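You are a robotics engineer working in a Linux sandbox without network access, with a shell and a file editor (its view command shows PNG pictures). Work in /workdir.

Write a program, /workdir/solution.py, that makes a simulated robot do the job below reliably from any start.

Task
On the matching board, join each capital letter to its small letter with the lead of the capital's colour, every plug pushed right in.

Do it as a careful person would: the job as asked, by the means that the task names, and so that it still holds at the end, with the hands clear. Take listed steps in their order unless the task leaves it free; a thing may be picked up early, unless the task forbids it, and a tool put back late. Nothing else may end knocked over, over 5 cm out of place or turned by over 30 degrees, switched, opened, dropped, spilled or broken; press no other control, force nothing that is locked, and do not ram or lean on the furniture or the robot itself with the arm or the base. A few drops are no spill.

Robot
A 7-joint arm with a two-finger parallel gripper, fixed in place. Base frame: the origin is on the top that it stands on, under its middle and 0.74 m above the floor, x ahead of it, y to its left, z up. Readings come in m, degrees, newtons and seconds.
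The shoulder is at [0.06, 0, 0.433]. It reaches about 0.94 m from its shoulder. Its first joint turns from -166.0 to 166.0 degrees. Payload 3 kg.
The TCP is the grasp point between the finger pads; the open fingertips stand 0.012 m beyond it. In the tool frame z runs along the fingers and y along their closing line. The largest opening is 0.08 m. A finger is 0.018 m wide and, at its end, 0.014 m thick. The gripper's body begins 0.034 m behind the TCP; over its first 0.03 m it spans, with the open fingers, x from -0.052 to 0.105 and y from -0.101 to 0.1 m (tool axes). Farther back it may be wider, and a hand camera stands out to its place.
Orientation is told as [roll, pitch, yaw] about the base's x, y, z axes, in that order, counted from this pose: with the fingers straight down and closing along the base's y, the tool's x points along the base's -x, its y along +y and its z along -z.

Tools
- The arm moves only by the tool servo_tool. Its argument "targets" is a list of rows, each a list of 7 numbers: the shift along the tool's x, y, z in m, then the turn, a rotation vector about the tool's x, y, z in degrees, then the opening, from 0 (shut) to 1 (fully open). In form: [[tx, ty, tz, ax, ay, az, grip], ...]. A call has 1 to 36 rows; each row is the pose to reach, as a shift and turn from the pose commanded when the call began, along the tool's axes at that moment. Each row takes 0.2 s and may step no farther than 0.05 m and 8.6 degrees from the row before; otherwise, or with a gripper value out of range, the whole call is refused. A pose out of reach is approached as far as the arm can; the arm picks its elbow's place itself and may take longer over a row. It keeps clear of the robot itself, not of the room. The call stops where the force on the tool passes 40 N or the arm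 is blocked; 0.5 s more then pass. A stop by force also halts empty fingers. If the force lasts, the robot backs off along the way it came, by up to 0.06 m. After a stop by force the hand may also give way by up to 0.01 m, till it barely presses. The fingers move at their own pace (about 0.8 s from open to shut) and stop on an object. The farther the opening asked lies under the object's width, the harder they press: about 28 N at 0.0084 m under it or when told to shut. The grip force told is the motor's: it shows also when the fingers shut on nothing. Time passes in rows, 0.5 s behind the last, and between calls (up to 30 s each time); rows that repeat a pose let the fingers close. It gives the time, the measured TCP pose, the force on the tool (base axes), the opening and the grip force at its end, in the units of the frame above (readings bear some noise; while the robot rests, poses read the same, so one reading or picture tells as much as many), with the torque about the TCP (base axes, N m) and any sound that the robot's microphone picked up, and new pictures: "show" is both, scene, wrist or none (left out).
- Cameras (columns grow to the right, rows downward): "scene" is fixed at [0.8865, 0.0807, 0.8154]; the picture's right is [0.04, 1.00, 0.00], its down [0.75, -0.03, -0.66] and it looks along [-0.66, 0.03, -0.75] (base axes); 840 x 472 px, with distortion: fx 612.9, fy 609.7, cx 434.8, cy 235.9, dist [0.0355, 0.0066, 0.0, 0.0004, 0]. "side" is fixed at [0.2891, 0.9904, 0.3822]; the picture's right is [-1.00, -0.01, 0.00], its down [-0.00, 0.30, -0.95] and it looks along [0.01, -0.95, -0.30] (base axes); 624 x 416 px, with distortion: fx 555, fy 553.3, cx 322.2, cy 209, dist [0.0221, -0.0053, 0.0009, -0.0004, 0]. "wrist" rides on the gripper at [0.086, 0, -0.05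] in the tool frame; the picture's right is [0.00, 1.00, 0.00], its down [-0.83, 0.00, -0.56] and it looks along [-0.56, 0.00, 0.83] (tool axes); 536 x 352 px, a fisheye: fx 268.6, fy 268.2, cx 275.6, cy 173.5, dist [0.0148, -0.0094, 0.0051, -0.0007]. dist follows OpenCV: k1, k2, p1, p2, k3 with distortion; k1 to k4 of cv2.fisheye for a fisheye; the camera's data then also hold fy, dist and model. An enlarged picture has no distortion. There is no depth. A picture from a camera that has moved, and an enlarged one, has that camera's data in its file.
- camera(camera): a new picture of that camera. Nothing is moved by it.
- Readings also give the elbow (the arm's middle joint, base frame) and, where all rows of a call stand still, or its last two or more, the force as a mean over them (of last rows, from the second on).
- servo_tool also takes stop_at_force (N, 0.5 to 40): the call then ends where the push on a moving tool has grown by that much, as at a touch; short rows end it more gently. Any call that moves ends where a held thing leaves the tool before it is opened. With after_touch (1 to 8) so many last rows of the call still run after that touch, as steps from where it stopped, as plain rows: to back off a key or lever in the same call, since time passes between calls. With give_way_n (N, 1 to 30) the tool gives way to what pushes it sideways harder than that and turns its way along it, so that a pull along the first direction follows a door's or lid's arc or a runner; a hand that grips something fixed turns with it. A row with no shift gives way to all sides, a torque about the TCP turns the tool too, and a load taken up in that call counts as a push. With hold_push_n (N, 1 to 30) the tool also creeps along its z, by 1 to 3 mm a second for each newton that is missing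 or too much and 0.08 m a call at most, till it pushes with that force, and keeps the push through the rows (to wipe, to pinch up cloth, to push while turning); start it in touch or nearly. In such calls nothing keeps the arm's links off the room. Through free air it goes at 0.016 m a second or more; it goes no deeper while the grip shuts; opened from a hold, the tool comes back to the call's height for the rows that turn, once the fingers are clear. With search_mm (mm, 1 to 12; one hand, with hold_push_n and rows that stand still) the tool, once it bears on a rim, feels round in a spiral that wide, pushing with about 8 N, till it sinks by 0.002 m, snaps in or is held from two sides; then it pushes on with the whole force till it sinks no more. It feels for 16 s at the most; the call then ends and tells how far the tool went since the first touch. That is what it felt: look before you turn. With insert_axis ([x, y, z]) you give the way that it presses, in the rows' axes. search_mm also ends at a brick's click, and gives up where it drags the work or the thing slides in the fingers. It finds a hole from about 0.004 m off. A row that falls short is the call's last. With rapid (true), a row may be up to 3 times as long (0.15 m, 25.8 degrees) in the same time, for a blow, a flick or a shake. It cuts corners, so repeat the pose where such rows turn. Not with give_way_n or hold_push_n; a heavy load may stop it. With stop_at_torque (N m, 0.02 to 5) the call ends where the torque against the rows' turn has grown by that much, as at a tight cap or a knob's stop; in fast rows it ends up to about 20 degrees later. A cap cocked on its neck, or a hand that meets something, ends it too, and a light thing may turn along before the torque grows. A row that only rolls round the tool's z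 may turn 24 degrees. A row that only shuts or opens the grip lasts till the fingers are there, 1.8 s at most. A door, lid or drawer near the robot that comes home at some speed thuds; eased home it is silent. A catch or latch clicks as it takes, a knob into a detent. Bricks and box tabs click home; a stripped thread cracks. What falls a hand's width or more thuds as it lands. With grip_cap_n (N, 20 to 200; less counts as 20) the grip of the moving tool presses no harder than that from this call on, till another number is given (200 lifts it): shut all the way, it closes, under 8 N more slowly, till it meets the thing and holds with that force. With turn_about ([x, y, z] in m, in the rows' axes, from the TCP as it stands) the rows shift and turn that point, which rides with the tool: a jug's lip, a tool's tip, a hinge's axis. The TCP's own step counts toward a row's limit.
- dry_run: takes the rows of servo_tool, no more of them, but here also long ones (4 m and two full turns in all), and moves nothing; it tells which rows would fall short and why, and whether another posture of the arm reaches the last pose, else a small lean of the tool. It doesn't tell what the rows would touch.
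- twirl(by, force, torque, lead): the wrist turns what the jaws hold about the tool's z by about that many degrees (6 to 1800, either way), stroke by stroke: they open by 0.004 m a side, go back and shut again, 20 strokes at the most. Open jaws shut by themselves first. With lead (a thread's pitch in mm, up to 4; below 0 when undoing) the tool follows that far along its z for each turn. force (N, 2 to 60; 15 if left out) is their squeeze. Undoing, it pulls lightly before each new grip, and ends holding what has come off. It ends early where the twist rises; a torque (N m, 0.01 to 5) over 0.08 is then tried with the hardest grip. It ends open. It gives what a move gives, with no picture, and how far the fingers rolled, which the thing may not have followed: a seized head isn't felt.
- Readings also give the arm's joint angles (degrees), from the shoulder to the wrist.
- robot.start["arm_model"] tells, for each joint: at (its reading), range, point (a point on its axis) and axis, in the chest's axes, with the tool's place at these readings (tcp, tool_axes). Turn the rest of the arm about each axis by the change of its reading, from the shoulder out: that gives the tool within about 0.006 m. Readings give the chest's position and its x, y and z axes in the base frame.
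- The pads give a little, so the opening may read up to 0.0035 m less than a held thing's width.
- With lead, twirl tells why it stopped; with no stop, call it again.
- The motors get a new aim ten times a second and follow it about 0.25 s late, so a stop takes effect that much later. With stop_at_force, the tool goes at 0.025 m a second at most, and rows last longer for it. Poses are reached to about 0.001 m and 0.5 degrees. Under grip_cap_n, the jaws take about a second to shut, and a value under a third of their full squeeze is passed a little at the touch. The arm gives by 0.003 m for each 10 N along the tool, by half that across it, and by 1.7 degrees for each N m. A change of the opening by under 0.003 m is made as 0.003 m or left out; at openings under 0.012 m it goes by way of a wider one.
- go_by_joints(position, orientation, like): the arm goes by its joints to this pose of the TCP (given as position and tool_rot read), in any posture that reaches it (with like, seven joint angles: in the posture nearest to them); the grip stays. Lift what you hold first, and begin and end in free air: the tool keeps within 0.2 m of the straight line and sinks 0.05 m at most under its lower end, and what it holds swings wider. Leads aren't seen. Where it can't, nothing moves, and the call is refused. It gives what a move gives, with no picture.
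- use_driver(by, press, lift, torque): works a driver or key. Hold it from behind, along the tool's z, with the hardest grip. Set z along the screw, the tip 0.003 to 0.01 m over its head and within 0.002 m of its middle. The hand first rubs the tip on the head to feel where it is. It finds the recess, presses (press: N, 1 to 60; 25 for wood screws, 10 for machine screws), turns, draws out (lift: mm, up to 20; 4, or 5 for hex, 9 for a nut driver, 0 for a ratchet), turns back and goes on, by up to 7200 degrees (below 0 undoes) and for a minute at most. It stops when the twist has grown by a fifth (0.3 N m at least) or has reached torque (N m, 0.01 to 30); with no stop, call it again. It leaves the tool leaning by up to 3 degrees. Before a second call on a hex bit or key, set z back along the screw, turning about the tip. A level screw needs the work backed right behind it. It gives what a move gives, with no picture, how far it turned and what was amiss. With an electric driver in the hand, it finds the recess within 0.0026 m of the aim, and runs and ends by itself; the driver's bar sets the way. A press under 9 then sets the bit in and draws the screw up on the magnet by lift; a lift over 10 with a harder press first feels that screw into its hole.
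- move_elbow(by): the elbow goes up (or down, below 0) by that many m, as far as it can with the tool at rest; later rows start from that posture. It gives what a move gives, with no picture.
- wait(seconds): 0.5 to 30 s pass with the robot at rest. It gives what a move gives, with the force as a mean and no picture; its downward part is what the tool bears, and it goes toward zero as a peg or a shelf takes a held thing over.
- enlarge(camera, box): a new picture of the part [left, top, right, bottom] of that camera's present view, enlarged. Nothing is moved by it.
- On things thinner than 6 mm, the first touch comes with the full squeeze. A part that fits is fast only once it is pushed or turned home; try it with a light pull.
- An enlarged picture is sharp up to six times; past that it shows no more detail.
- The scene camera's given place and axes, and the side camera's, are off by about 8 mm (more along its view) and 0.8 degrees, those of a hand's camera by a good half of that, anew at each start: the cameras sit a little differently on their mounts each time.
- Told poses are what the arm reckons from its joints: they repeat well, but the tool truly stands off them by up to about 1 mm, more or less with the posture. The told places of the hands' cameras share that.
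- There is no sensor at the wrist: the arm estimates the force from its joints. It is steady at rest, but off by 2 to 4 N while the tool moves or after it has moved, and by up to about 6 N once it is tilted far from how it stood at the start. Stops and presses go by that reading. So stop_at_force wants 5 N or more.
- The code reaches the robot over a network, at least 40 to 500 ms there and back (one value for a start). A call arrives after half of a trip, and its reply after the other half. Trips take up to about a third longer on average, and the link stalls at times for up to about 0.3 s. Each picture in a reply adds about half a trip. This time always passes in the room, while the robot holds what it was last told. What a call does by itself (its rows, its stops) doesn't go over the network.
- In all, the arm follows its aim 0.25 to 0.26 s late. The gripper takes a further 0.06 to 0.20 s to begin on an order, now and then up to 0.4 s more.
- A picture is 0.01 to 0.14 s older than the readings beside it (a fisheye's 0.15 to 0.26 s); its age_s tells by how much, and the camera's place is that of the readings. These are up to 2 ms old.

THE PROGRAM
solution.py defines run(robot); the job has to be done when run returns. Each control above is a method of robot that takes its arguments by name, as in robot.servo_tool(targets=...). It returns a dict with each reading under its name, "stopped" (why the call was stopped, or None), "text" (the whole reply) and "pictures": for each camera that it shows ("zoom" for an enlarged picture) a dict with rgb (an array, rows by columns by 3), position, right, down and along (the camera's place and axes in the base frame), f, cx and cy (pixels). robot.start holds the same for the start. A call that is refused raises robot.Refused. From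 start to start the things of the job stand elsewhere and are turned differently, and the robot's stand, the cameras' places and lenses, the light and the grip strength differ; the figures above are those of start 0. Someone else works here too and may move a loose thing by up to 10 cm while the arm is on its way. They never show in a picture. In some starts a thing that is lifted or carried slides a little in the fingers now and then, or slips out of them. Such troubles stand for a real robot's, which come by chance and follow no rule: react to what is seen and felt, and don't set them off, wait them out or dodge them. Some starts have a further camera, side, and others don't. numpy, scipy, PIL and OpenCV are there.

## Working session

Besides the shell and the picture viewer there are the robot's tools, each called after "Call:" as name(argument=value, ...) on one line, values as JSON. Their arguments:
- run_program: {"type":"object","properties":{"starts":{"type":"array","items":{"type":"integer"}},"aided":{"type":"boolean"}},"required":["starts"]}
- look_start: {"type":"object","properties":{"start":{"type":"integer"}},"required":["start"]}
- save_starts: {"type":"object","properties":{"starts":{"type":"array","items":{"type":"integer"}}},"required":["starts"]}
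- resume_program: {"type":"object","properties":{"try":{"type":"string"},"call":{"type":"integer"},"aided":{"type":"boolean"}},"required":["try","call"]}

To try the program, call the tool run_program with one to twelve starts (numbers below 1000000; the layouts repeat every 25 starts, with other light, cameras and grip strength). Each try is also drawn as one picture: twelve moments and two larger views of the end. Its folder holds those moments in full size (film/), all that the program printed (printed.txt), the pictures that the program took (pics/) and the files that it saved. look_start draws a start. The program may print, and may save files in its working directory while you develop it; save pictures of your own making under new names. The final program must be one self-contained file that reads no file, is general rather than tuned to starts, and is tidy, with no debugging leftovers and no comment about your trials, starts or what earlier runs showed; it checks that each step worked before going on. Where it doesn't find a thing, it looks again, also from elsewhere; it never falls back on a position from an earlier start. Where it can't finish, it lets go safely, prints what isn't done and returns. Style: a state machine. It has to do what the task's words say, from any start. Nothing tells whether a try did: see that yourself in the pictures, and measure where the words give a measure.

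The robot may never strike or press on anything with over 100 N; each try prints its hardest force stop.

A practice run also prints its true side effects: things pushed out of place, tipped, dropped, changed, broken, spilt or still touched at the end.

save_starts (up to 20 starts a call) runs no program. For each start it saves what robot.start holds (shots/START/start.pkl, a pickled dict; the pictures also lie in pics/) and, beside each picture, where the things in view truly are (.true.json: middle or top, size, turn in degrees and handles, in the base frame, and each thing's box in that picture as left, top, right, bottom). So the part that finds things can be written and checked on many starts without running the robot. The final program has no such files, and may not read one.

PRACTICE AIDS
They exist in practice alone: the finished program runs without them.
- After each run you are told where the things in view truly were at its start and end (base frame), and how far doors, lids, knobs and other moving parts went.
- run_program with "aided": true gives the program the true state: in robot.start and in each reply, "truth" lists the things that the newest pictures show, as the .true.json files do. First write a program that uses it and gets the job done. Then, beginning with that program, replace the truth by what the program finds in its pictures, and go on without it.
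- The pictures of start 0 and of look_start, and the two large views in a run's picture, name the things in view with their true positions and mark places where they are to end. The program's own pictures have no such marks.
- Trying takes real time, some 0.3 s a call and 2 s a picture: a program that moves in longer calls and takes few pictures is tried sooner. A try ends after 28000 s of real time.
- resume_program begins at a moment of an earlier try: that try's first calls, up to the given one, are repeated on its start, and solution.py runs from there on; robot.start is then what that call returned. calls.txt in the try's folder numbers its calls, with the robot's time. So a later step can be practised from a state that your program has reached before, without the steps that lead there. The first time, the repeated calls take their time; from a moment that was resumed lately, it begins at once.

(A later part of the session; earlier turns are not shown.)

View /workdir/runs/024_start52/film.png

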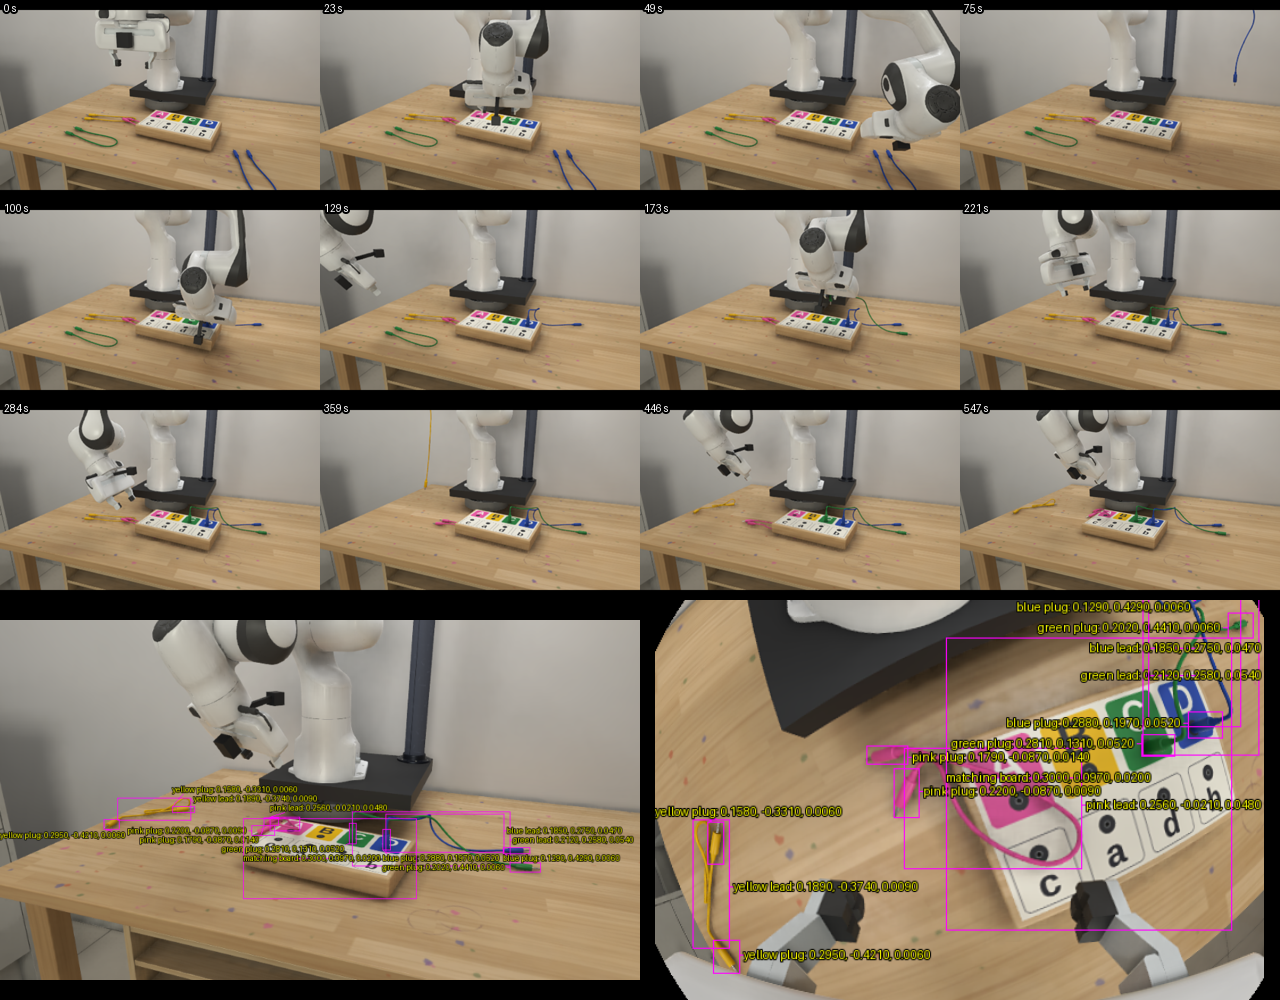

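```bash
cd /workdir/dev; wc -l parts/*.py; ls; cat mk.sh lim.py
```

```text
  138 parts/10_head.py
   77 parts/20_picture.py
  121 parts/30_board.py
   71 parts/40_print.py
  258 parts/50_plugs.py
   76 parts/55_joints.py
  215 parts/60_arm.py
  326 parts/70_plan.py
  572 parts/80_job.py
 1854 total
base.py
brief.sh
cal.pkl
debug.py
e1.py
e2.py
e3.py
e4.py
e5.py
e6.py
heldset.py
kin.py
lib.py
lim.py
mk.sh
mont.py
parts
parts_022
pics.py
resume.py
sol.py
t1.py
t10.py
t11.py
t12.py
t13.py
t14.py
t15.py
t16.py
t17.py
t18.py
t19.py
t2.py
t20.py
t21.py
t22.py
t23.py
t24.py
t25.py
t26.py
t27.py
t28.py
t29.py
t3.py
t30.py
t31.py
t32.py
t4.py
t5.py
t6.py
t7.py
t8.py
t9.py
truth.py
x1.py
x2.py
x3.py
y1.py
y2.py
#!/bin/sh
cd /workdir/dev; cat parts/*.py debug.py $@ > ../solution.py; python3 -m pyflakes ../solution.py 2>/dev/null; python3 -c "
import sys; sys.path.insert(0,'..'); import solution"
LIMIT = 1800
STOP = lambda j: j.tries['seek', j.socket] > 5 or j.tries['regrip', j.socket] > 4
```

```bash
cd /workdir/dev; cat parts/10_head.py parts/20_picture.py parts/30_board.py parts/40_print.py
```

```text
"""Join each capital on the matching board to its small letter with the lead of its colour.

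A plug that lies on the table is gripped with the hand leaning along it, so that a quarter
turn of the hand stands it upright.  All measuring is done with the hand camera, which is
first calibrated on the board's sockets.  The capitals are plugged first, since the hand
passes low over the small letters' row on its way to them.  See class Job for the states.
"""
from collections import Counter
from dataclasses import dataclass, field, replace
from itertools import product

import cv2
import numpy as np
from scipy import ndimage
from scipy.optimize import least_squares, linear_sum_assignment
from scipy.spatial.transform import Rotation, Slerp

UP = np.array([0.0, 0.0, 1.0])

# The robot.
TOOL_DOWN = np.diag([-1.0, 1.0, -1.0])
SHOULDER = np.array([0.06, 0.0, 0.433])
WRIST = 0.207               # behind the TCP
LINK_RADIUS = 0.05
WIDEST = 0.08
STAND_MIDDLE, STAND_HALF = np.array([-0.025, 0.047, 0.0]), np.array([0.175, 0.177, 0.10])
TRAVEL_HEIGHT = 0.26

# The board, in its own axes: u along the rows, v toward the capitals, origin on its face.
LETTERS = 'ABCD'
BOARD_MIDDLE = np.array([0.0, 0.002])
BOARD_HALF = np.array([0.14, 0.085])
BOARD_HEIGHT = 0.04
COLUMNS = np.array([-1.5, -0.5, 0.5, 1.5]) * 0.066
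ROW_V = 0.024
SOCKETS = np.array([[u, v, 0.0] for v in (ROW_V, -ROW_V) for u in COLUMNS])
DISC_RADIUS = 0.008
TILE_V = 0.041
TILE_HALF = np.array([0.031, 0.037])

# A plug, measured back from its shoulder (where the pin leaves the barrel).
PIN = 0.014
BARREL = 0.028
RELIEF = 0.010
PLUG_RADIUS = 0.006
FACE_RADIUS = 0.0053        # the barrel's ends are chamfered
PIN_RADIUS = 0.00175
CORD_RADIUS = 0.002
TETHER = 0.265               # from a socket to its lead's free plug, with the cord drawn out

# The grasp that can take a plug to its socket.
PICK_LEAN = 50.0            # the most that the hand can lean with its fingers on the table
GRIP_ANGLE = 54.0           # the best angle between the fingers and a line across the plug
LEAST_ANGLES = (44.5, 36.0)     # the least that leaves the hand room, at the capitals and at the small letters
GRIP_BACK = 0.0235
CORNER = np.array([0.009, 0.0, 0.012])      # of the fingers, lowest while they hold a plug upright
HOME = 0.002                # a plug that has not snapped in stands out by more than this

HANG_HEIGHT = 0.52          # of the TCP, for a lead to hang clear of the board
HOVER = 0.07                # of the pin over its socket, for the first look
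PROBES = (0.0, -0.002, 0.002, -0.0035, 0.001)   # where the hole is felt for, toward the hand
MOST_TRIES = 8              # at one plug


# ----------------------------------------------------------------------------- geometry

def unit(v):
    return np.asarray(v, float) / np.maximum(np.linalg.norm(v, axis=-1, keepdims=True), 1e-12)


def heading(degrees, dip=0.0):
    """The unit vector with this compass angle that points down by dip degrees."""
    a, d = np.radians(degrees), np.radians(dip)
    return np.array([np.cos(a) * np.cos(d), np.sin(a) * np.cos(d), -np.sin(d)])


def azimuth(v):
    return np.degrees(np.arctan2(v[1], v[0]))


def wrap(degrees):
    return (degrees + 180.0) % 360.0 - 180.0


def turned(rotvec):
    return Rotation.from_rotvec(rotvec).as_matrix()


def level(p, z=0.0):
    return np.array([p[0], p[1], z])


def square(middle, half):
    return middle + half * np.array([[-1, -1, 0], [-1, 1, 0], [1, -1, 0], [1, 1, 0]])


def box_gap(points, middle, half):
    """How far points lie outside an upright box (below 0 inside)."""
    over = np.abs(points - middle) - half
    return np.linalg.norm(np.maximum(over, 0), axis=-1) + np.minimum(over.max(-1), 0)


def segment_gap(points, start, end):
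    """How far points lie from a straight piece."""
    way = end - start
    part = np.clip((points - start) @ way / max(way @ way, 1e-12), 0.0, 1.0)
    return np.linalg.norm(points - start - part[..., None] * way, axis=-1)


def stand_gap(points):
    """How far points lie from the robot's base plate and the column on it."""
    return np.minimum(box_gap(points, STAND_MIDDLE, STAND_HALF) - 0.004, segment_gap(points, level(SHOULDER), SHOULDER) - 0.085)


@dataclass
class Frame:
    place: np.ndarray
    axes: np.ndarray

    def at(self, local):
        return self.place + np.asarray(local) @ self.axes.T

    def local(self, points):
        return (np.asarray(points) - self.place) @ self.axes

    def shifted(self, way):
        return replace(self, place=self.place + way)

    def near(self, other, distance, degrees):
        angle = np.degrees(Rotation.from_matrix(self.axes.T @ other.axes).magnitude())
        return np.linalg.norm(self.place - other.place) < distance and angle < degrees

    def nudged(self, change):
        return replace(self, place=self.place + change[:3], axes=turned(change[3:6]) @ self.axes)


EYE = Frame(np.array([0.086, 0.0, -0.05]), Rotation.from_euler('zy', [90.0, -34.22], degrees=True).as_matrix())


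# ----------------------------------------------------------------------------- pictures

class Picture:
    """An enlarged (pinhole) picture; mount is the camera's error on the hand."""

    def __init__(self, data, mount):
        self.rgb = np.asarray(data['rgb'], np.float32)
        self.f, self.centre = data['f'], np.array([data['cx'], data['cy']])
        self.told_place = np.array(data['position'], float)
        axes = np.column_stack([data['right'], data['down'], data['along']])
        self.told_axes = Rotation.from_matrix(axes).as_matrix()
        self.masks = {}
        self.remount(mount)

    def remount(self, mount):
        self.place = self.told_place + self.told_axes @ mount[:3]
        self.axes = self.told_axes @ turned(mount[3:])

    def project(self, points):
        local = (np.asarray(points) - self.place) @ self.axes
        return self.centre + self.f * local[..., :2] / np.maximum(local[..., 2:], 1e-4)

    def shows(self, points, border=2):
        pixels = self.project(points)
        return np.all((pixels > border) & (pixels < np.array(self.rgb.shape[1::-1]) - 1 - border), -1)

    def ray(self, pixel):
        return unit(self.axes @ np.append((pixel - self.centre) / self.f, 1.0))

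    def on_level(self, pixels, z):
        """Where the rays through these pixels come down to the height z."""
        rays = np.column_stack([(pixels - self.centre) / self.f, np.ones(len(pixels))]) @ self.axes.T
        return self.place + rays * ((z - self.place[2]) / np.minimum(rays[:, 2], -1e-3))[:, None]

    def pixel_size(self, point):
        return max((point - self.place) @ self.axes[:, 2], 0.02) / self.f

    def sample(self, points, image=None):
        """The picture's values at a 2-D array of points in space."""
        return pick(self.rgb if image is None else image, self.project(points))


def pick(image, pixels):
    pixels = pixels.astype(np.float32)
    return cv2.remap(image, pixels[..., 0], pixels[..., 1], cv2.INTER_LINEAR, borderMode=cv2.BORDER_REPLICATE)


class Grid:
    """A level raster in the base frame: rows run along x, columns along y."""

    def __init__(self, low, high, step):
        self.low, self.step = np.array(low[:2], float), step
        self.x, self.y = np.meshgrid(np.arange(low[0], high[0], step), np.arange(low[1], high[1], step),
                                     indexing='ij')

    def points(self, z):
        return np.stack([self.x, self.y, np.full_like(self.x, z)], -1)

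    def point(self, row, column, z=0.0):
        return np.array([self.x[row, column], self.y[row, column], z])

    def read(self, image, points, outside=0.0):
        cells = (np.asarray(points)[..., :2].reshape(-1, 2) - self.low) / self.step
        values = ndimage.map_coordinates(image, cells.T, order=1, cval=outside, output=np.float32)
        return values.reshape(np.shape(points)[:-1])


def chroma(rgb):
    """Colour without brightness, as two numbers; dark pixels are drawn toward grey."""
    r, g, b = np.moveaxis(rgb, -1, 0)
    return np.stack([r - g, (r + g - 2 * b) * 0.577], -1) / (r + g + b + 25.0)[..., None]


def shifted(image, cells):
    return cv2.warpAffine(image, np.float32([[1, 0, -cells[1]], [0, 1, -cells[0]]]), image.shape[1::-1])


# ----------------------------------------------------------------------------- the board

class Board(Frame):
    def socket(self, index):
        return self.at(SOCKETS[index])

    def gap(self, points):
        """How far points lie outside the board's outline, seen from above."""
        return box_gap(self.local(points)[..., :2], BOARD_MIDDLE, BOARD_HALF)

    def face(self, picture, middle, half, step):
        """A part of the print, upright and to scale."""
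        u, v = np.meshgrid(np.arange(-half[0], half[0] + step / 2, step), np.arange(half[1], -half[1] - step / 2, -step))
        return picture.sample(self.at(np.stack([middle[0] + u, middle[1] + v, 0 * u], -1)))


def spot_board(picture):
    """The board's rough place: a row of four vivid tiles beside a row of white ones."""
    grid = Grid((0.05, -0.8), (0.75, 0.8), 0.004)
    points = grid.points(BOARD_HEIGHT)
    seen = picture.shows(points)
    rgb = picture.sample(points)
    colour = chroma(rgb)
    light = rgb.sum(-1)
    warm = seen & (colour[..., 1] > 0.12)
    if warm.sum() < 500:
        return None
    wood = np.median(colour[warm], axis=0)
    along = np.clip(colour @ wood / (wood @ wood), 0.0, 1.15)
    vivid = np.clip(np.linalg.norm(colour - along[..., None] * wood, axis=-1) / 0.1, 0, 1) * seen
    white = np.clip(1.6 - 2 * along, 0, 1) * (1 - vivid) * (light > 0.9 * np.median(light[warm])) * seen
    vivid, white = (cv2.GaussianBlur(m.astype(np.float32), (0, 0), 3.0) for m in (vivid, white))
    best = (0.0, None)
    for yaw in range(0, 360, 3):
        u, v = heading(yaw)[:2] / grid.step, heading(yaw + 90)[:2] / grid.step
        tiles = np.array([shifted(vivid, c * u + 0.04 * v) for c in COLUMNS])
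        paper = np.array([shifted(white, c * u - 0.04 * v) for c in COLUMNS])
        score = (tiles.min(0) + tiles.mean(0)) * (paper.min(0) + paper.mean(0)) / 4
        row, column = np.unravel_index(score.argmax(), score.shape)
        if score[row, column] > best[0]:
            best = (score[row, column], Board(grid.point(row, column, BOARD_HEIGHT), turned(np.radians(yaw) * UP)))
    return best[1] if best[0] > 0.12 else None


def find_disc(picture, board, index, reach):
    """The middle of a socket's dark disc, in the board's axes, or None if it isn't plain to see."""
    middle = SOCKETS[index][:2].copy()
    if not picture.shows(board.socket(index)):
        return None
    step = 0.0004
    value = board.face(picture, middle, [reach + 0.012] * 2, step).max(-1)
    radius = np.hypot(*np.meshgrid(*[np.arange(-29, 30) * step] * 2))
    ring = ((radius > 0.0035) & (radius < 0.0072)).astype(np.float32)
    around = ((radius > 0.009) & (radius < 0.0115)).astype(np.float32)
    match = cv2.matchTemplate(np.log(value + 20), around / around.sum() - ring / ring.sum(), cv2.TM_CCORR)
    row, column = np.unravel_index(match.argmax(), match.shape)
    if match[row, column] < 0.2:
        return None
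    middle += np.array([column - (match.shape[1] - 1) / 2, (match.shape[0] - 1) / 2 - row]) * step
    angles = np.radians(np.arange(0, 360, 5))
    spokes = np.column_stack([np.cos(angles), np.sin(angles)])
    radii = np.arange(-0.003, 0.00301, 0.0001) + DISC_RADIUS
    for _ in range(2):
        flat = middle + spokes[:, None] * radii[:, None]
        points = board.at(np.concatenate([flat, 0 * flat[..., :1]], -1))
        profile = picture.sample(points).max(-1)
        dark, light = np.median(profile[:, :12], axis=1), np.median(profile[:, -12:], axis=1)
        share = np.clip((profile - dark[:, None]) / np.maximum(light - dark, 1)[:, None], 0, 1)
        edge = radii[-1] + 0.00005 - share.sum(1) * 0.0001
        usable = (light > 1.3 * dark + 5) & (dark < 1.3 * np.percentile(dark, 30) + 10) & picture.shows(points).all(1)
        terms = np.column_stack([spokes, np.ones(len(spokes))])
        good = usable
        for limit in (0.0012, 0.0006, 0.0004, 0.0003):
            if good.sum() < 0.55 * len(spokes):
                return None
            circle = np.linalg.lstsq(terms[good], edge[good], rcond=None)[0]
            good = usable & (np.abs(terms @ circle - edge) < limit)
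        middle += circle[:2]
    return np.append(middle, 0.0) if abs(circle[2] - DISC_RADIUS) < 0.001 else None


def sight_sockets(picture, board, indices, reach):
    """(picture, socket, pixel) for each of these sockets that the picture shows."""
    found = [(i, find_disc(picture, board, i, reach)) for i in indices]
    return [(picture, i, picture.project(board.at(disc))) for i, disc in found if disc is not None]


def sighting_errors(sightings, board):
    """How far, in mm across the view, the sockets are seen from where this board has them."""
    return np.array([(picture.project(board.socket(i)) - pixel) * picture.pixel_size(board.socket(i)) * 1000
                     for picture, i, pixel in sightings])


def fit_board(sightings, board, slack=0.01):
    """The board's pose that fits the sightings best; it may move by about slack."""
    def errors(change):
        moved = board.nudged(change)
        tipped = moved.axes[:2, 2] / 0.01
        lifted = (moved.place[2] - BOARD_HEIGHT) / 0.002
        return np.concatenate([sighting_errors(sightings, moved).ravel() / 0.1, tipped, [lifted],
                               change[:2] / slack, [change[5] * 0.1 / slack]])

    return board.nudged(least_squares(errors, np.zeros(6), loss='soft_l1', f_scale=2.0, x_scale=0.001).x)


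def calibrate(sightings, board):
    """The hand camera's error on its mount, and the board's pose, from views on all sides."""
    pictures = {picture for picture, _, _ in sightings}

    def errors(x):
        for picture in pictures:
            picture.remount(x[6:])
        moved = board.nudged(x[:6])
        return np.concatenate([sighting_errors(sightings, moved).ravel() / 0.3, x[6:9] / 0.006, x[9:] / 0.012,
                               [(moved.place[2] - BOARD_HEIGHT) / 0.002]])

    x = least_squares(errors, np.zeros(12), loss='soft_l1', f_scale=2.0, x_scale=0.001).x
    errors(x)
    return x[6:], board.nudged(x[:6])


# ----------------------------------------------------------------------------- letters and colours

def glyph(ink):
    """A letter's largest blot, cut to its outline and scaled to a square, as a unit vector."""
    count, labels, stats, _ = cv2.connectedComponentsWithStats(ink.astype(np.uint8))
    if count < 2:
        return np.zeros(24 * 24)
    biggest = 1 + stats[1:, cv2.CC_STAT_AREA].argmax()
    left, top, width, height = stats[biggest, :4]
    blot = (labels[top:top + height, left:left + width] == biggest).astype(np.float32)
    scaled = cv2.GaussianBlur(cv2.resize(blot, (24, 24), interpolation=cv2.INTER_AREA), (0, 0), 1.2).ravel()
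    return unit(scaled - scaled.mean())


def model_glyph(letter):
    canvas = np.zeros((160, 160), np.uint8)
    cv2.putText(canvas, letter, (30, 120), cv2.FONT_HERSHEY_SIMPLEX, 4, 1, 15)
    return glyph(canvas)


def read_row(pictures, board, sockets, letters):
    """The socket, among those of one row, that each of the letters is printed beside."""
    likeness = np.zeros((len(letters), len(sockets)))
    for picture in pictures:
        for k, index in enumerate(sockets):
            middle = SOCKETS[index][:2] + [0.0, np.sign(SOCKETS[index][1]) * 0.028]
            patch = board.face(picture, middle, [0.019, 0.0185], 0.0005)
            border = np.concatenate([patch[:, :3], patch[:, -3:]], 1).reshape(-1, 3)
            contrast = np.linalg.norm(patch - np.median(border, axis=0), axis=-1)
            seen = glyph(contrast > 0.5 * np.percentile(contrast, 95))
            likeness[:, k] += [seen @ model_glyph(letter) for letter in letters]
    return [sockets[k] for k in linear_sum_assignment(-likeness)[1]]


class Palette:
    """The capitals' colours, by which the leads are told from each other and from the table."""

    def __init__(self, pictures, board, capitals):
        patches = [[board.face(picture, SOCKETS[index][:2] + [side, 0.0], [0.004, 0.006], 0.001)
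                    for picture in pictures for side in (-0.018, 0.018)] for index in capitals]
        self.colours = np.median(chroma(np.array(patches)).reshape(len(capitals), -1, 2), axis=1)
        self.wood = np.median([wood_colour(picture) for picture in pictures], axis=0)

    def share(self, rgb, lead):
        """From 0 to 1: how much each pixel has this lead's colour rather than any other."""
        own = self.colours[lead]
        others = np.vstack([np.delete(self.colours, lead, 0), self.wood, [0.0, 0.0], [0.0, 0.0]])
        toward = (own - others) / ((own - others) ** 2).sum(1, keepdims=True)
        glare = np.clip((rgb.sum(-1) - rgb.max(-1) - rgb.min(-1) - 225.0) / 30.0, 0.0, 1.0)     # bleaches a colour
        progress = ((1.0 + 0.6 * glare[..., None]) * chroma(rgb) @ toward.T - (others * toward).sum(1)).min(-1)
        return np.clip(2.0 * progress - 0.4, 0.0, 1.0).astype(np.float32)

    def tiles_fit(self, picture, board, capitals):
        """Whether the picture shows the capitals' tiles where this board has them."""
        shares = []
        for lead, index in enumerate(capitals):
            corners = board.at([[SOCKETS[index][0] + u, v, 0.0] for u in (-0.021, 0.021) for v in (0.016, 0.066)])
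            shares += list(self.share(picture.sample(corners[None])[0], lead)[picture.shows(corners)])
        return len(shares) >= 3 and np.mean(np.array(shares) > 0.4) > 0.65

    def mask(self, picture, lead):
        if lead not in picture.masks:
            picture.masks[lead] = self.share(cv2.GaussianBlur(picture.rgb, (0, 0), 0.7), lead)
        return picture.masks[lead]


def wood_colour(picture):
    colour = chroma(picture.rgb[::4, ::4]).reshape(-1, 2)
    warm = (colour[:, 1] > 0.09) & (colour[:, 1] < 0.27) & (colour[:, 0] > 0.0)
    return np.median(colour[warm], axis=0) if warm.sum() > 100 else np.array([0.07, 0.14])
```

```bash
cd /workdir/dev; cat parts/50_plugs.py parts/55_joints.py
```

```text
# ----------------------------------------------------------------------------- plugs

@dataclass
class Plug:
    lead: int
    middle: np.ndarray      # of the barrel
    axis: np.ndarray        # toward the pin

    def at(self, back):
        """The point on the axis that lies this far behind the shoulder."""
        return self.middle + np.multiply.outer(BARREL / 2 - np.asarray(back), self.axis)

    @property
    def tip(self):
        return self.at(-PIN)

    @property
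    def dip(self):
        return np.degrees(np.arcsin(-self.axis[2]))

    def nudged(self, change):
        return Plug(self.lead, self.middle + change[:3], unit(self.axis + np.cross(change[3:6], self.axis)))

    def seen_from(self, pose):
        return Plug(self.lead, pose.local(self.middle), self.axis @ pose.axes)

    def carried_by(self, pose):
        return Plug(self.lead, pose.at(self.middle), pose.axes @ self.axis)


def stencil():
    """Rows of (back, across, weight): where a plug shows its colour, and where it doesn't."""
    along = np.linspace(0.002, BARREL - 0.002, 7)
    groups = [(along, (-0.0038, 0.0, 0.0038), 0.75), (along, (-0.0085, 0.0085), -0.45),
              ((-0.0035, -0.007), (-0.003, 0.0, 0.003), -0.4),
              (BARREL + np.array([0.003, 0.007, 0.012]), (-0.001, 0.001), 0.25),
              (BARREL + np.array([0.005, 0.009]), (-0.006, 0.006), -0.2)]
    return np.array([(back, across, weight / len(backs) / len(acrosses))
                     for backs, acrosses, weight in groups for back in backs for across in acrosses])


STENCIL = stencil()


def likeness(picture, mask, middles, axes):
    """From 0 to 1: how much the mask looks like a plug at each of these poses."""
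    across = np.cross(axes, middles - picture.place)
    across /= np.linalg.norm(across, axis=1, keepdims=True)
    points = (middles[:, None] + axes[:, None] * (BARREL / 2 - STENCIL[:, :1]) + across[:, None] * STENCIL[:, 1:2])
    values = np.concatenate([picture.sample(points[k:k + 20000], mask) for k in range(0, len(points), 20000)])
    return values @ STENCIL[:, 2] * picture.shows(middles)


def spot_plugs(picture, mask, lead, board, tile):
    """The plugs that one picture shows, taken to lie flat on the table or the board, best first."""
    size = picture.place[2] / picture.f
    core = cv2.blur(mask, (max(int(0.007 / size), 1),) * 2)
    stride = max(int(0.0015 / size), 1)
    pixels = np.argwhere(core[::stride, ::stride] > 0.45)[:, ::-1] * stride
    raised = picture.on_level(pixels, BOARD_HEIGHT + PLUG_RADIUS)
    seeds = np.where(board.gap(raised)[:, None] < 0, raised, picture.on_level(pixels, PLUG_RADIUS))
    off_tile = np.abs(board.local(picture.on_level(pixels, BOARD_HEIGHT))[:, :2] - tile) > TILE_HALF
    seeds = seeds[off_tile.any(1) & (np.abs(board.gap(seeds)) > 0.002)]
    if not len(seeds):
        return []
    turns = np.array([heading(angle) for angle in range(0, 360, 12)])
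    middles, axes = np.repeat(seeds, len(turns), 0), np.tile(turns, (len(seeds), 1))
    scores = likeness(picture, mask, middles, axes)
    found = []
    while len(found) < 4 and scores.max() > 0.4:
        best = scores.argmax()
        found.append(Plug(lead, middles[best], axes[best]))
        scores[segment_gap(middles, *found[-1].at([-0.005, BARREL + RELIEF])) < 0.0075] = 0.0
    return found


def outline(plug, picture, swell=0.0):
    """Points on the plug's outline as the picture has it, and the way out of the plug at each."""
    across = unit(np.cross(plug.axis, plug.middle - picture.place))
    near = np.cross(plug.axis, across)
    reach = (picture.place - plug.middle) @ near
    backs = np.concatenate([np.linspace(0.0015, BARREL - 0.0015, 14), BARREL + np.array([0.003, 0.005, 0.007])])
    radii = np.where(backs < BARREL, PLUG_RADIUS, 0.004 - 0.125 * (backs - BARREL)) + swell
    points, normals = [], []
    for side in (-1, 1):
        lean = np.clip(radii[:, None] / reach, -0.9, 0.9)
        points.append(plug.at(backs) + radii[:, None] * (side * across * np.sqrt(1 - lean ** 2) + near * lean))
        normals.append(np.tile(side * across, (len(backs), 1)))
    shares = np.array([-0.8, -0.65, -0.5, 0.5, 0.65, 0.8])[:, None]
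    behind = np.sign((plug.at(0.0) - picture.place) @ plug.axis)
    points.append(plug.at(-swell) + 0.0054 * (shares * across + behind * np.sqrt(1 - shares ** 2) * near))
    normals.append(np.tile(plug.axis, (len(shares), 1)))
    return np.concatenate(points), np.concatenate(normals)


def edges_near(picture, mask, points, normals, reach):
    """Where the mask ends, nearest to each point along its normal: pixels, their normals, and which were found."""
    steps = np.linspace(-reach, reach, 41)
    probes = points[:, None] + normals[:, None] * steps[:, None]
    profile = picture.sample(probes, mask) - 0.5
    falls = (profile[:, :-1] > 0) & (profile[:, 1:] <= 0)
    k = np.where(falls, np.abs(steps[:-1]), np.inf).argmin(1)
    rows = np.arange(len(points))
    part = profile[rows, k] / np.maximum(profile[rows, k] - profile[rows, k + 1], 1e-6)
    pixels = picture.project(points + normals * (steps[k] + part * (steps[1] - steps[0]))[:, None])
    out = picture.project(points + 0.001 * normals) - picture.project(points)
    return pixels, out / np.linalg.norm(out, axis=1, keepdims=True), falls.any(1) & picture.shows(points)


def fit_plug(plug, views, reaches=(0.004, 0.002, 0.001), doubt=lambda plug: []):
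    """The pose whose outline fits the (picture, mask) views best, and the share of the outline that is met.

    doubt(plug) gives further errors, in standard deviations, for what the views leave open.
    """
    start, x = plug, np.zeros(7)
    for reach in reaches:
        edges = [edges_near(picture, mask, *outline(start.nudged(x), picture, x[6]), reach) for picture, mask in views]

        def misses(x):
            moved = start.nudged(x)
            return np.concatenate([((picture.project(outline(moved, picture, x[6])[0]) - pixels) * out).sum(1)
                                   * np.where(found, picture.pixel_size(start.middle), 0.0)
                                   for (picture, _), (pixels, out, found) in zip(views, edges)])

        def errors(x):
            scaled = misses(x) / (0.15 * reach)
            return np.concatenate([scaled / (1 + (scaled / 2) ** 2) ** 0.35, x[:3] / 0.02, x[3:6] / 0.5,
                                   [x[6] / 0.0002], doubt(start.nudged(x))])

        x = least_squares(errors, x, x_scale=[0.001] * 3 + [0.05] * 3 + [0.001], max_nfev=12, ftol=1e-3).x
    found = np.concatenate([found for _, _, found in edges])
    return start.nudged(x), np.mean(found & (np.abs(misses(x)) < 0.0005))


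def locate_plugs(views, lead, board, tile):
    """The lead's plugs that all these (picture, mask) views show, in space, plainest first."""
    found = []
    for picture, mask in views:
        for flat in spot_plugs(picture, mask, lead, board, tile):
            sight = unit(flat.middle - picture.place)
            if any(np.linalg.norm(np.cross(plug.middle - picture.place, sight)) < 0.006 for _, plug in found):
                continue
            side = unit(np.cross(flat.axis, sight))
            tries = [(flat.middle + sight * (z - flat.middle[2]) / sight[2], heading(azimuth(flat.axis), dip))
                     for z in np.arange(0.004, 0.09, 0.003) for dip in range(-30, 61, 10)]
            middles, axes = np.array(tries).transpose(1, 0, 2)
            axes = axes - np.outer(axes @ side, side)
            axes /= np.linalg.norm(axes, axis=1, keepdims=True)
            scores = np.mean([likeness(p, m, middles, axes) for p, m in views], axis=0)
            best = (scores - 0.05 * np.abs(axes[:, 2]) - 1.5 * middles[:, 2]).argmax()
            plug, met = fit_plug(Plug(lead, middles[best], axes[best]), views)
            score = min(likeness(p, m, plug.middle[None], plug.axis[None])[0] for p, m in views)
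            if met > 0.4 and score > 0.4 and plug.middle[2] > 0.0:
                found.append((score + met, plug))
    return [plug for _, plug in sorted(found, key=lambda entry: -entry[0])]


def rim(back, size, offsets, side=1):
    """Points on the near (or far) half of a ring round the plug: back, across, toward the eye, and their normal."""
    return np.array([(back, sign * off, side * np.sqrt(size ** 2 - off ** 2), 1.0, 0.0) for off in offsets for sign in (-1, 1)])


def flanks(backs, sizes):
    return np.array([(back, sign * size, 0.0, 0.0, sign) for back, size in zip(backs, sizes) for sign in (-1, 1)])


NEAR_RIM, FAR_RIM = (rim(0.0, FACE_RADIUS, np.linspace(0.0023, 0.0046, 8), side) for side in (1, -1))
RIM_AT_PIN, PIN_FOOT = (rim(0.0, size, np.linspace(0.0002, 0.0014, 4)) for size in (FACE_RADIUS, PIN_RADIUS))
BACK_RIM = rim(BARREL, FACE_RADIUS, [*np.linspace(0.0003, 0.0042, 6), *np.linspace(0.0045, 0.0049, 4)])
FLANKS = flanks([*np.linspace(0.0015, 0.009, 7), 0.031, 0.033, 0.035], [PLUG_RADIUS] * 7 + [0.0036, 0.0034, 0.0031])


def find_held(guess, hand, view):
    """The plug between the fingers, near where it was last known to be; or None.

    It pivots toward the camera or away, which shows only in the bow of its rims and in its size.
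    So each pivot is tried, with the slide, offset and distance that suit the picture's edges best.
    """
    picture, mask = view
    side, eye = hand.axes[:, 1], picture.place
    depth = np.cross(side, guess.axis)
    middles = np.array([guess.middle + slide * guess.axis + off * side
                        for slide in np.arange(-0.012, 0.0121, 0.0005) for off in np.arange(-0.003, 0.0031, 0.0005)])
    scores = likeness(picture, mask, middles, np.tile(guess.axis, (len(middles), 1)))
    if scores.max() < 0.5:
        return None
    start = middles[scores > scores.max() - 0.03].mean(0) + BARREL / 2 * guess.axis
    smooth = np.sqrt(cv2.GaussianBlur(picture.rgb, (0, 0), 0.7))
    slide, offset, distance, pivot, skew = range(5)

    def poses(x):
        shoulders = start + x[:, [slide]] * guess.axis + x[:, [offset]] * side
        axes = unit(guess.axis + np.tan(x[:, [pivot]]) * depth + x[:, [skew]] * side)
        return shoulders + x[:, [distance]] * unit(shoulders - eye), axes

    def edge(shoulders, axes, rows):
        across = unit(np.cross(axes, shoulders - eye))
        points = shoulders[:, None] + rows[:, :3] @ np.stack([-axes, across, np.cross(axes, across)], 1)
        out = 0.00008 * rows[:, 3:] @ np.stack([axes, across], 1)
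        return np.sqrt(np.linalg.norm(picture.sample(points + out, smooth) - picture.sample(points - out, smooth), axis=-1))

    def front(*pose):
        facing = ((eye - pose[0]) * pose[1]).sum(1, keepdims=True) > 0
        return (np.maximum(edge(*pose, NEAR_RIM), facing * edge(*pose, FAR_RIM)).mean(1)
                + 0.5 * np.where(facing, edge(*pose, PIN_FOOT), edge(*pose, RIM_AT_PIN)).mean(1))

    def body(*pose):
        strayed = (pose[0] - GRIP_BACK * pose[1] - guess.at(GRIP_BACK)) @ depth
        return edge(*pose, FLANKS).mean(1) + 0.9 * edge(*pose, BACK_RIM).mean(1) - 0.1 * np.log1p((strayed / 0.001) ** 2)

    x = np.zeros((101, 5))
    x[:, pivot] = np.linspace(-0.5, 0.5, len(x))
    for score, part, span, count in ((front, slide, 0.003, 61), (body, offset, 0.0008, 17), (body, distance, 0.012, 49),
                                     (body, skew, 0.04, 21), (body, offset, 0.0003, 13), (front, slide, 0.0001, 11),
                                     (body, distance, 0.003, 31), (body, skew, 0.008, 9), (body, offset, 0.0001, 7),
                                     (body, distance, 0.0004, 9)):
        tries = np.repeat(x[:, None], count, 1)
        tries[:, :, part] += np.linspace(-span, span, count)
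        x = tries[np.arange(len(x)), score(*poses(tries.reshape(-1, 5))).reshape(len(x), count).argmax(1)]
    shoulders, axes = poses(x)
    best = ndimage.gaussian_filter1d(front(shoulders, axes) + body(shoulders, axes), 0.8).argmax()
    return Plug(guess.lead, shoulders[best] - BARREL / 2 * axes[best], axes[best])


def standing_height(board, index, view):
    """How far the shoulder of the plug in a socket stands over the board; None if no plug is seen to stand there.

    It is told by where the barrel ends and its sleeve begins, as the foot may stand on a tile of its own colour.
    """
    picture, mask = view
    up, foot = board.axes[:, 2], board.socket(index)
    across = unit(np.cross(up, picture.place - foot))
    step, sight = 0.00025, unit(picture.place - foot - BARREL * up)
    heights, offsets = np.arange(0.008, 0.06, step), np.arange(-32, 33) * step
    strip = picture.sample(foot + heights[:, None, None] * up + offsets[:, None] * across, mask)
    past = heights[:, None] - BARREL - 0.0025 * abs(sight @ up) / np.linalg.norm(np.cross(sight, up))
    best = 0.0, None
    for height, offset in product(np.arange(-0.002, PIN, step), np.arange(-6, 7) * step):
        over, out = past - height, offsets - offset
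        below, above = (over < 0) & (over > -0.007), (over > 0) & (over < 0.007)
        sides = [(side * out > 0.0043) & (side * out < 0.0055) for side in (-1, 1)]
        filled = min(strip[part].mean() for part in (below & sides[0], below & sides[1], above & (np.abs(out) < 0.002)))
        best = max(best, (filled - min(strip[above & side].mean() for side in sides), height), key=lambda entry: entry[0])
    return best[1] if best[0] > 0.3 else None


def cord_under(board, index, picture, masks):
    """Whether a cord shows in the gap under a plug that stands out of its socket."""
    points = board.socket(index) + lattice(*[np.arange(-0.004, 0.0041, 0.0005)] * 2, CORD_RADIUS)[None]
    return max(picture.sample(points, mask).mean() for mask in masks) > 0.2


def is_empty(board, index, view):
    """Whether a socket's disc is plain to see, with nothing of the lead's colour in its middle."""
    picture, mask = view
    points = board.socket(index) + lattice(*[np.arange(-0.003, 0.0031, 0.001)] * 2, 0.0)[None]
    return picture.sample(points, mask).mean() < 0.3 and find_disc(picture, board, index, 0.004) is not None

# ----------------------------------------------------------------------------- postures

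class Joints:
    """The arm's chain of joints, for telling ahead which postures a path will take it through."""

    def __init__(self, start):
        model = start['arm_model']
        chest = Frame(np.array(start['chest position']), np.array(start['chest axes']).T)
        self.zero = np.radians(model['at'])
        self.low, self.high = np.radians(model['range']).T
        self.points, self.axes = chest.at(model['point']), np.array(model['axis']) @ chest.axes.T
        self.tool = Frame(chest.at(model['tcp']), chest.axes @ np.array(model['tool_axes']).T)

    def chain(self, angles):
        """The tool's pose, and a point on each joint's axis with that axis."""
        turn, shift, points, axes = np.eye(3), np.zeros(3), np.zeros((7, 3)), np.zeros((7, 3))
        for k, own in enumerate(turned(self.axes * (angles - self.zero)[:, None])):
            points[k], axes[k] = turn @ self.points[k] + shift, turn @ self.axes[k]
            turn = turn @ own
            shift = points[k] - turn @ self.points[k]
        return Frame(turn @ self.tool.place + shift, turn @ self.tool.axes), points, axes

    def rates(self, angles):
        """The tool's pose, and how it and the elbow's height change with each joint."""
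        tool, points, axes = self.chain(angles)
        rise = np.cross(axes, points[3] - points)[:, 2] * (np.arange(7) < 3)
        return tool, np.vstack([np.cross(axes, tool.place - points).T, 0.3 * axes.T]), rise

    def solve(self, angles, pose):
        """The posture for a pose close by, with the least motion of the joints; or None."""
        for _ in range(8):
            tool, rates, _ = self.rates(angles)
            error = np.append(pose.place - tool.place, 0.3 * Rotation.from_matrix(pose.axes @ tool.axes.T).as_rotvec())
            if np.linalg.norm(error) < 0.001:
                return angles
            for _ in range(2):
                step = rates.T @ np.linalg.solve(rates @ rates.T + 1e-4 * np.eye(6), error)
                rates = rates * ((angles + step > self.low) & (angles + step < self.high))
            angles = np.clip(angles + step, self.low, self.high)
        return None

    def elbow_up(self, angles):
        """The posture that comes of raising the elbow as far as it goes; the same one if that would twist the arm."""
        first, pose, before = angles, self.chain(angles)[0], None
        for _ in range(60):
            _, rates, rise = self.rates(angles)
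            way = np.linalg.svd(rates)[2][-1]
            way = way * np.sign(way @ rise)
            if before is not None and way @ before < 0 or self.margin(angles + 0.07 * way) < 0.0:
                break
            moved = self.solve(angles + 0.07 * way, pose)
            if moved is None:
                break
            angles, before = moved, way
        return first if self.twist(angles) > max(self.twist(first), 45.0) else angles

    @staticmethod
    def twist(angles):
        """How far the upper arm is turned about itself."""
        return abs(np.degrees(angles[2]))

    def comfort(self, angles):
        """1 for a posture far from all that makes the arm fall short, down to 0."""
        return min(0.1 + self.margin(angles) / 10.0, self.clearance(angles) / 0.015,
                   (175.0 - self.twist(angles)) / 105.0, 0.3 + abs(np.degrees(angles[5])) / 25.0, 1.0)

    def margin(self, angles):
        return np.degrees(np.minimum(angles - self.low, self.high - angles).min())

    def clearance(self, angles):
        """How far the forearm and the wrist are from the things on the table and from the robot's own foot."""
        _, points, axes = self.chain(angles)
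        wrist = points[5] + np.outer([-0.08, 0.0, 0.08], axes[5])
        balls = np.concatenate([wrist, wrist - 0.12 * axes[4]])
        return min(balls[:, 2].min() - 0.015, stand_gap(balls).min()) - LINK_RADIUS
```

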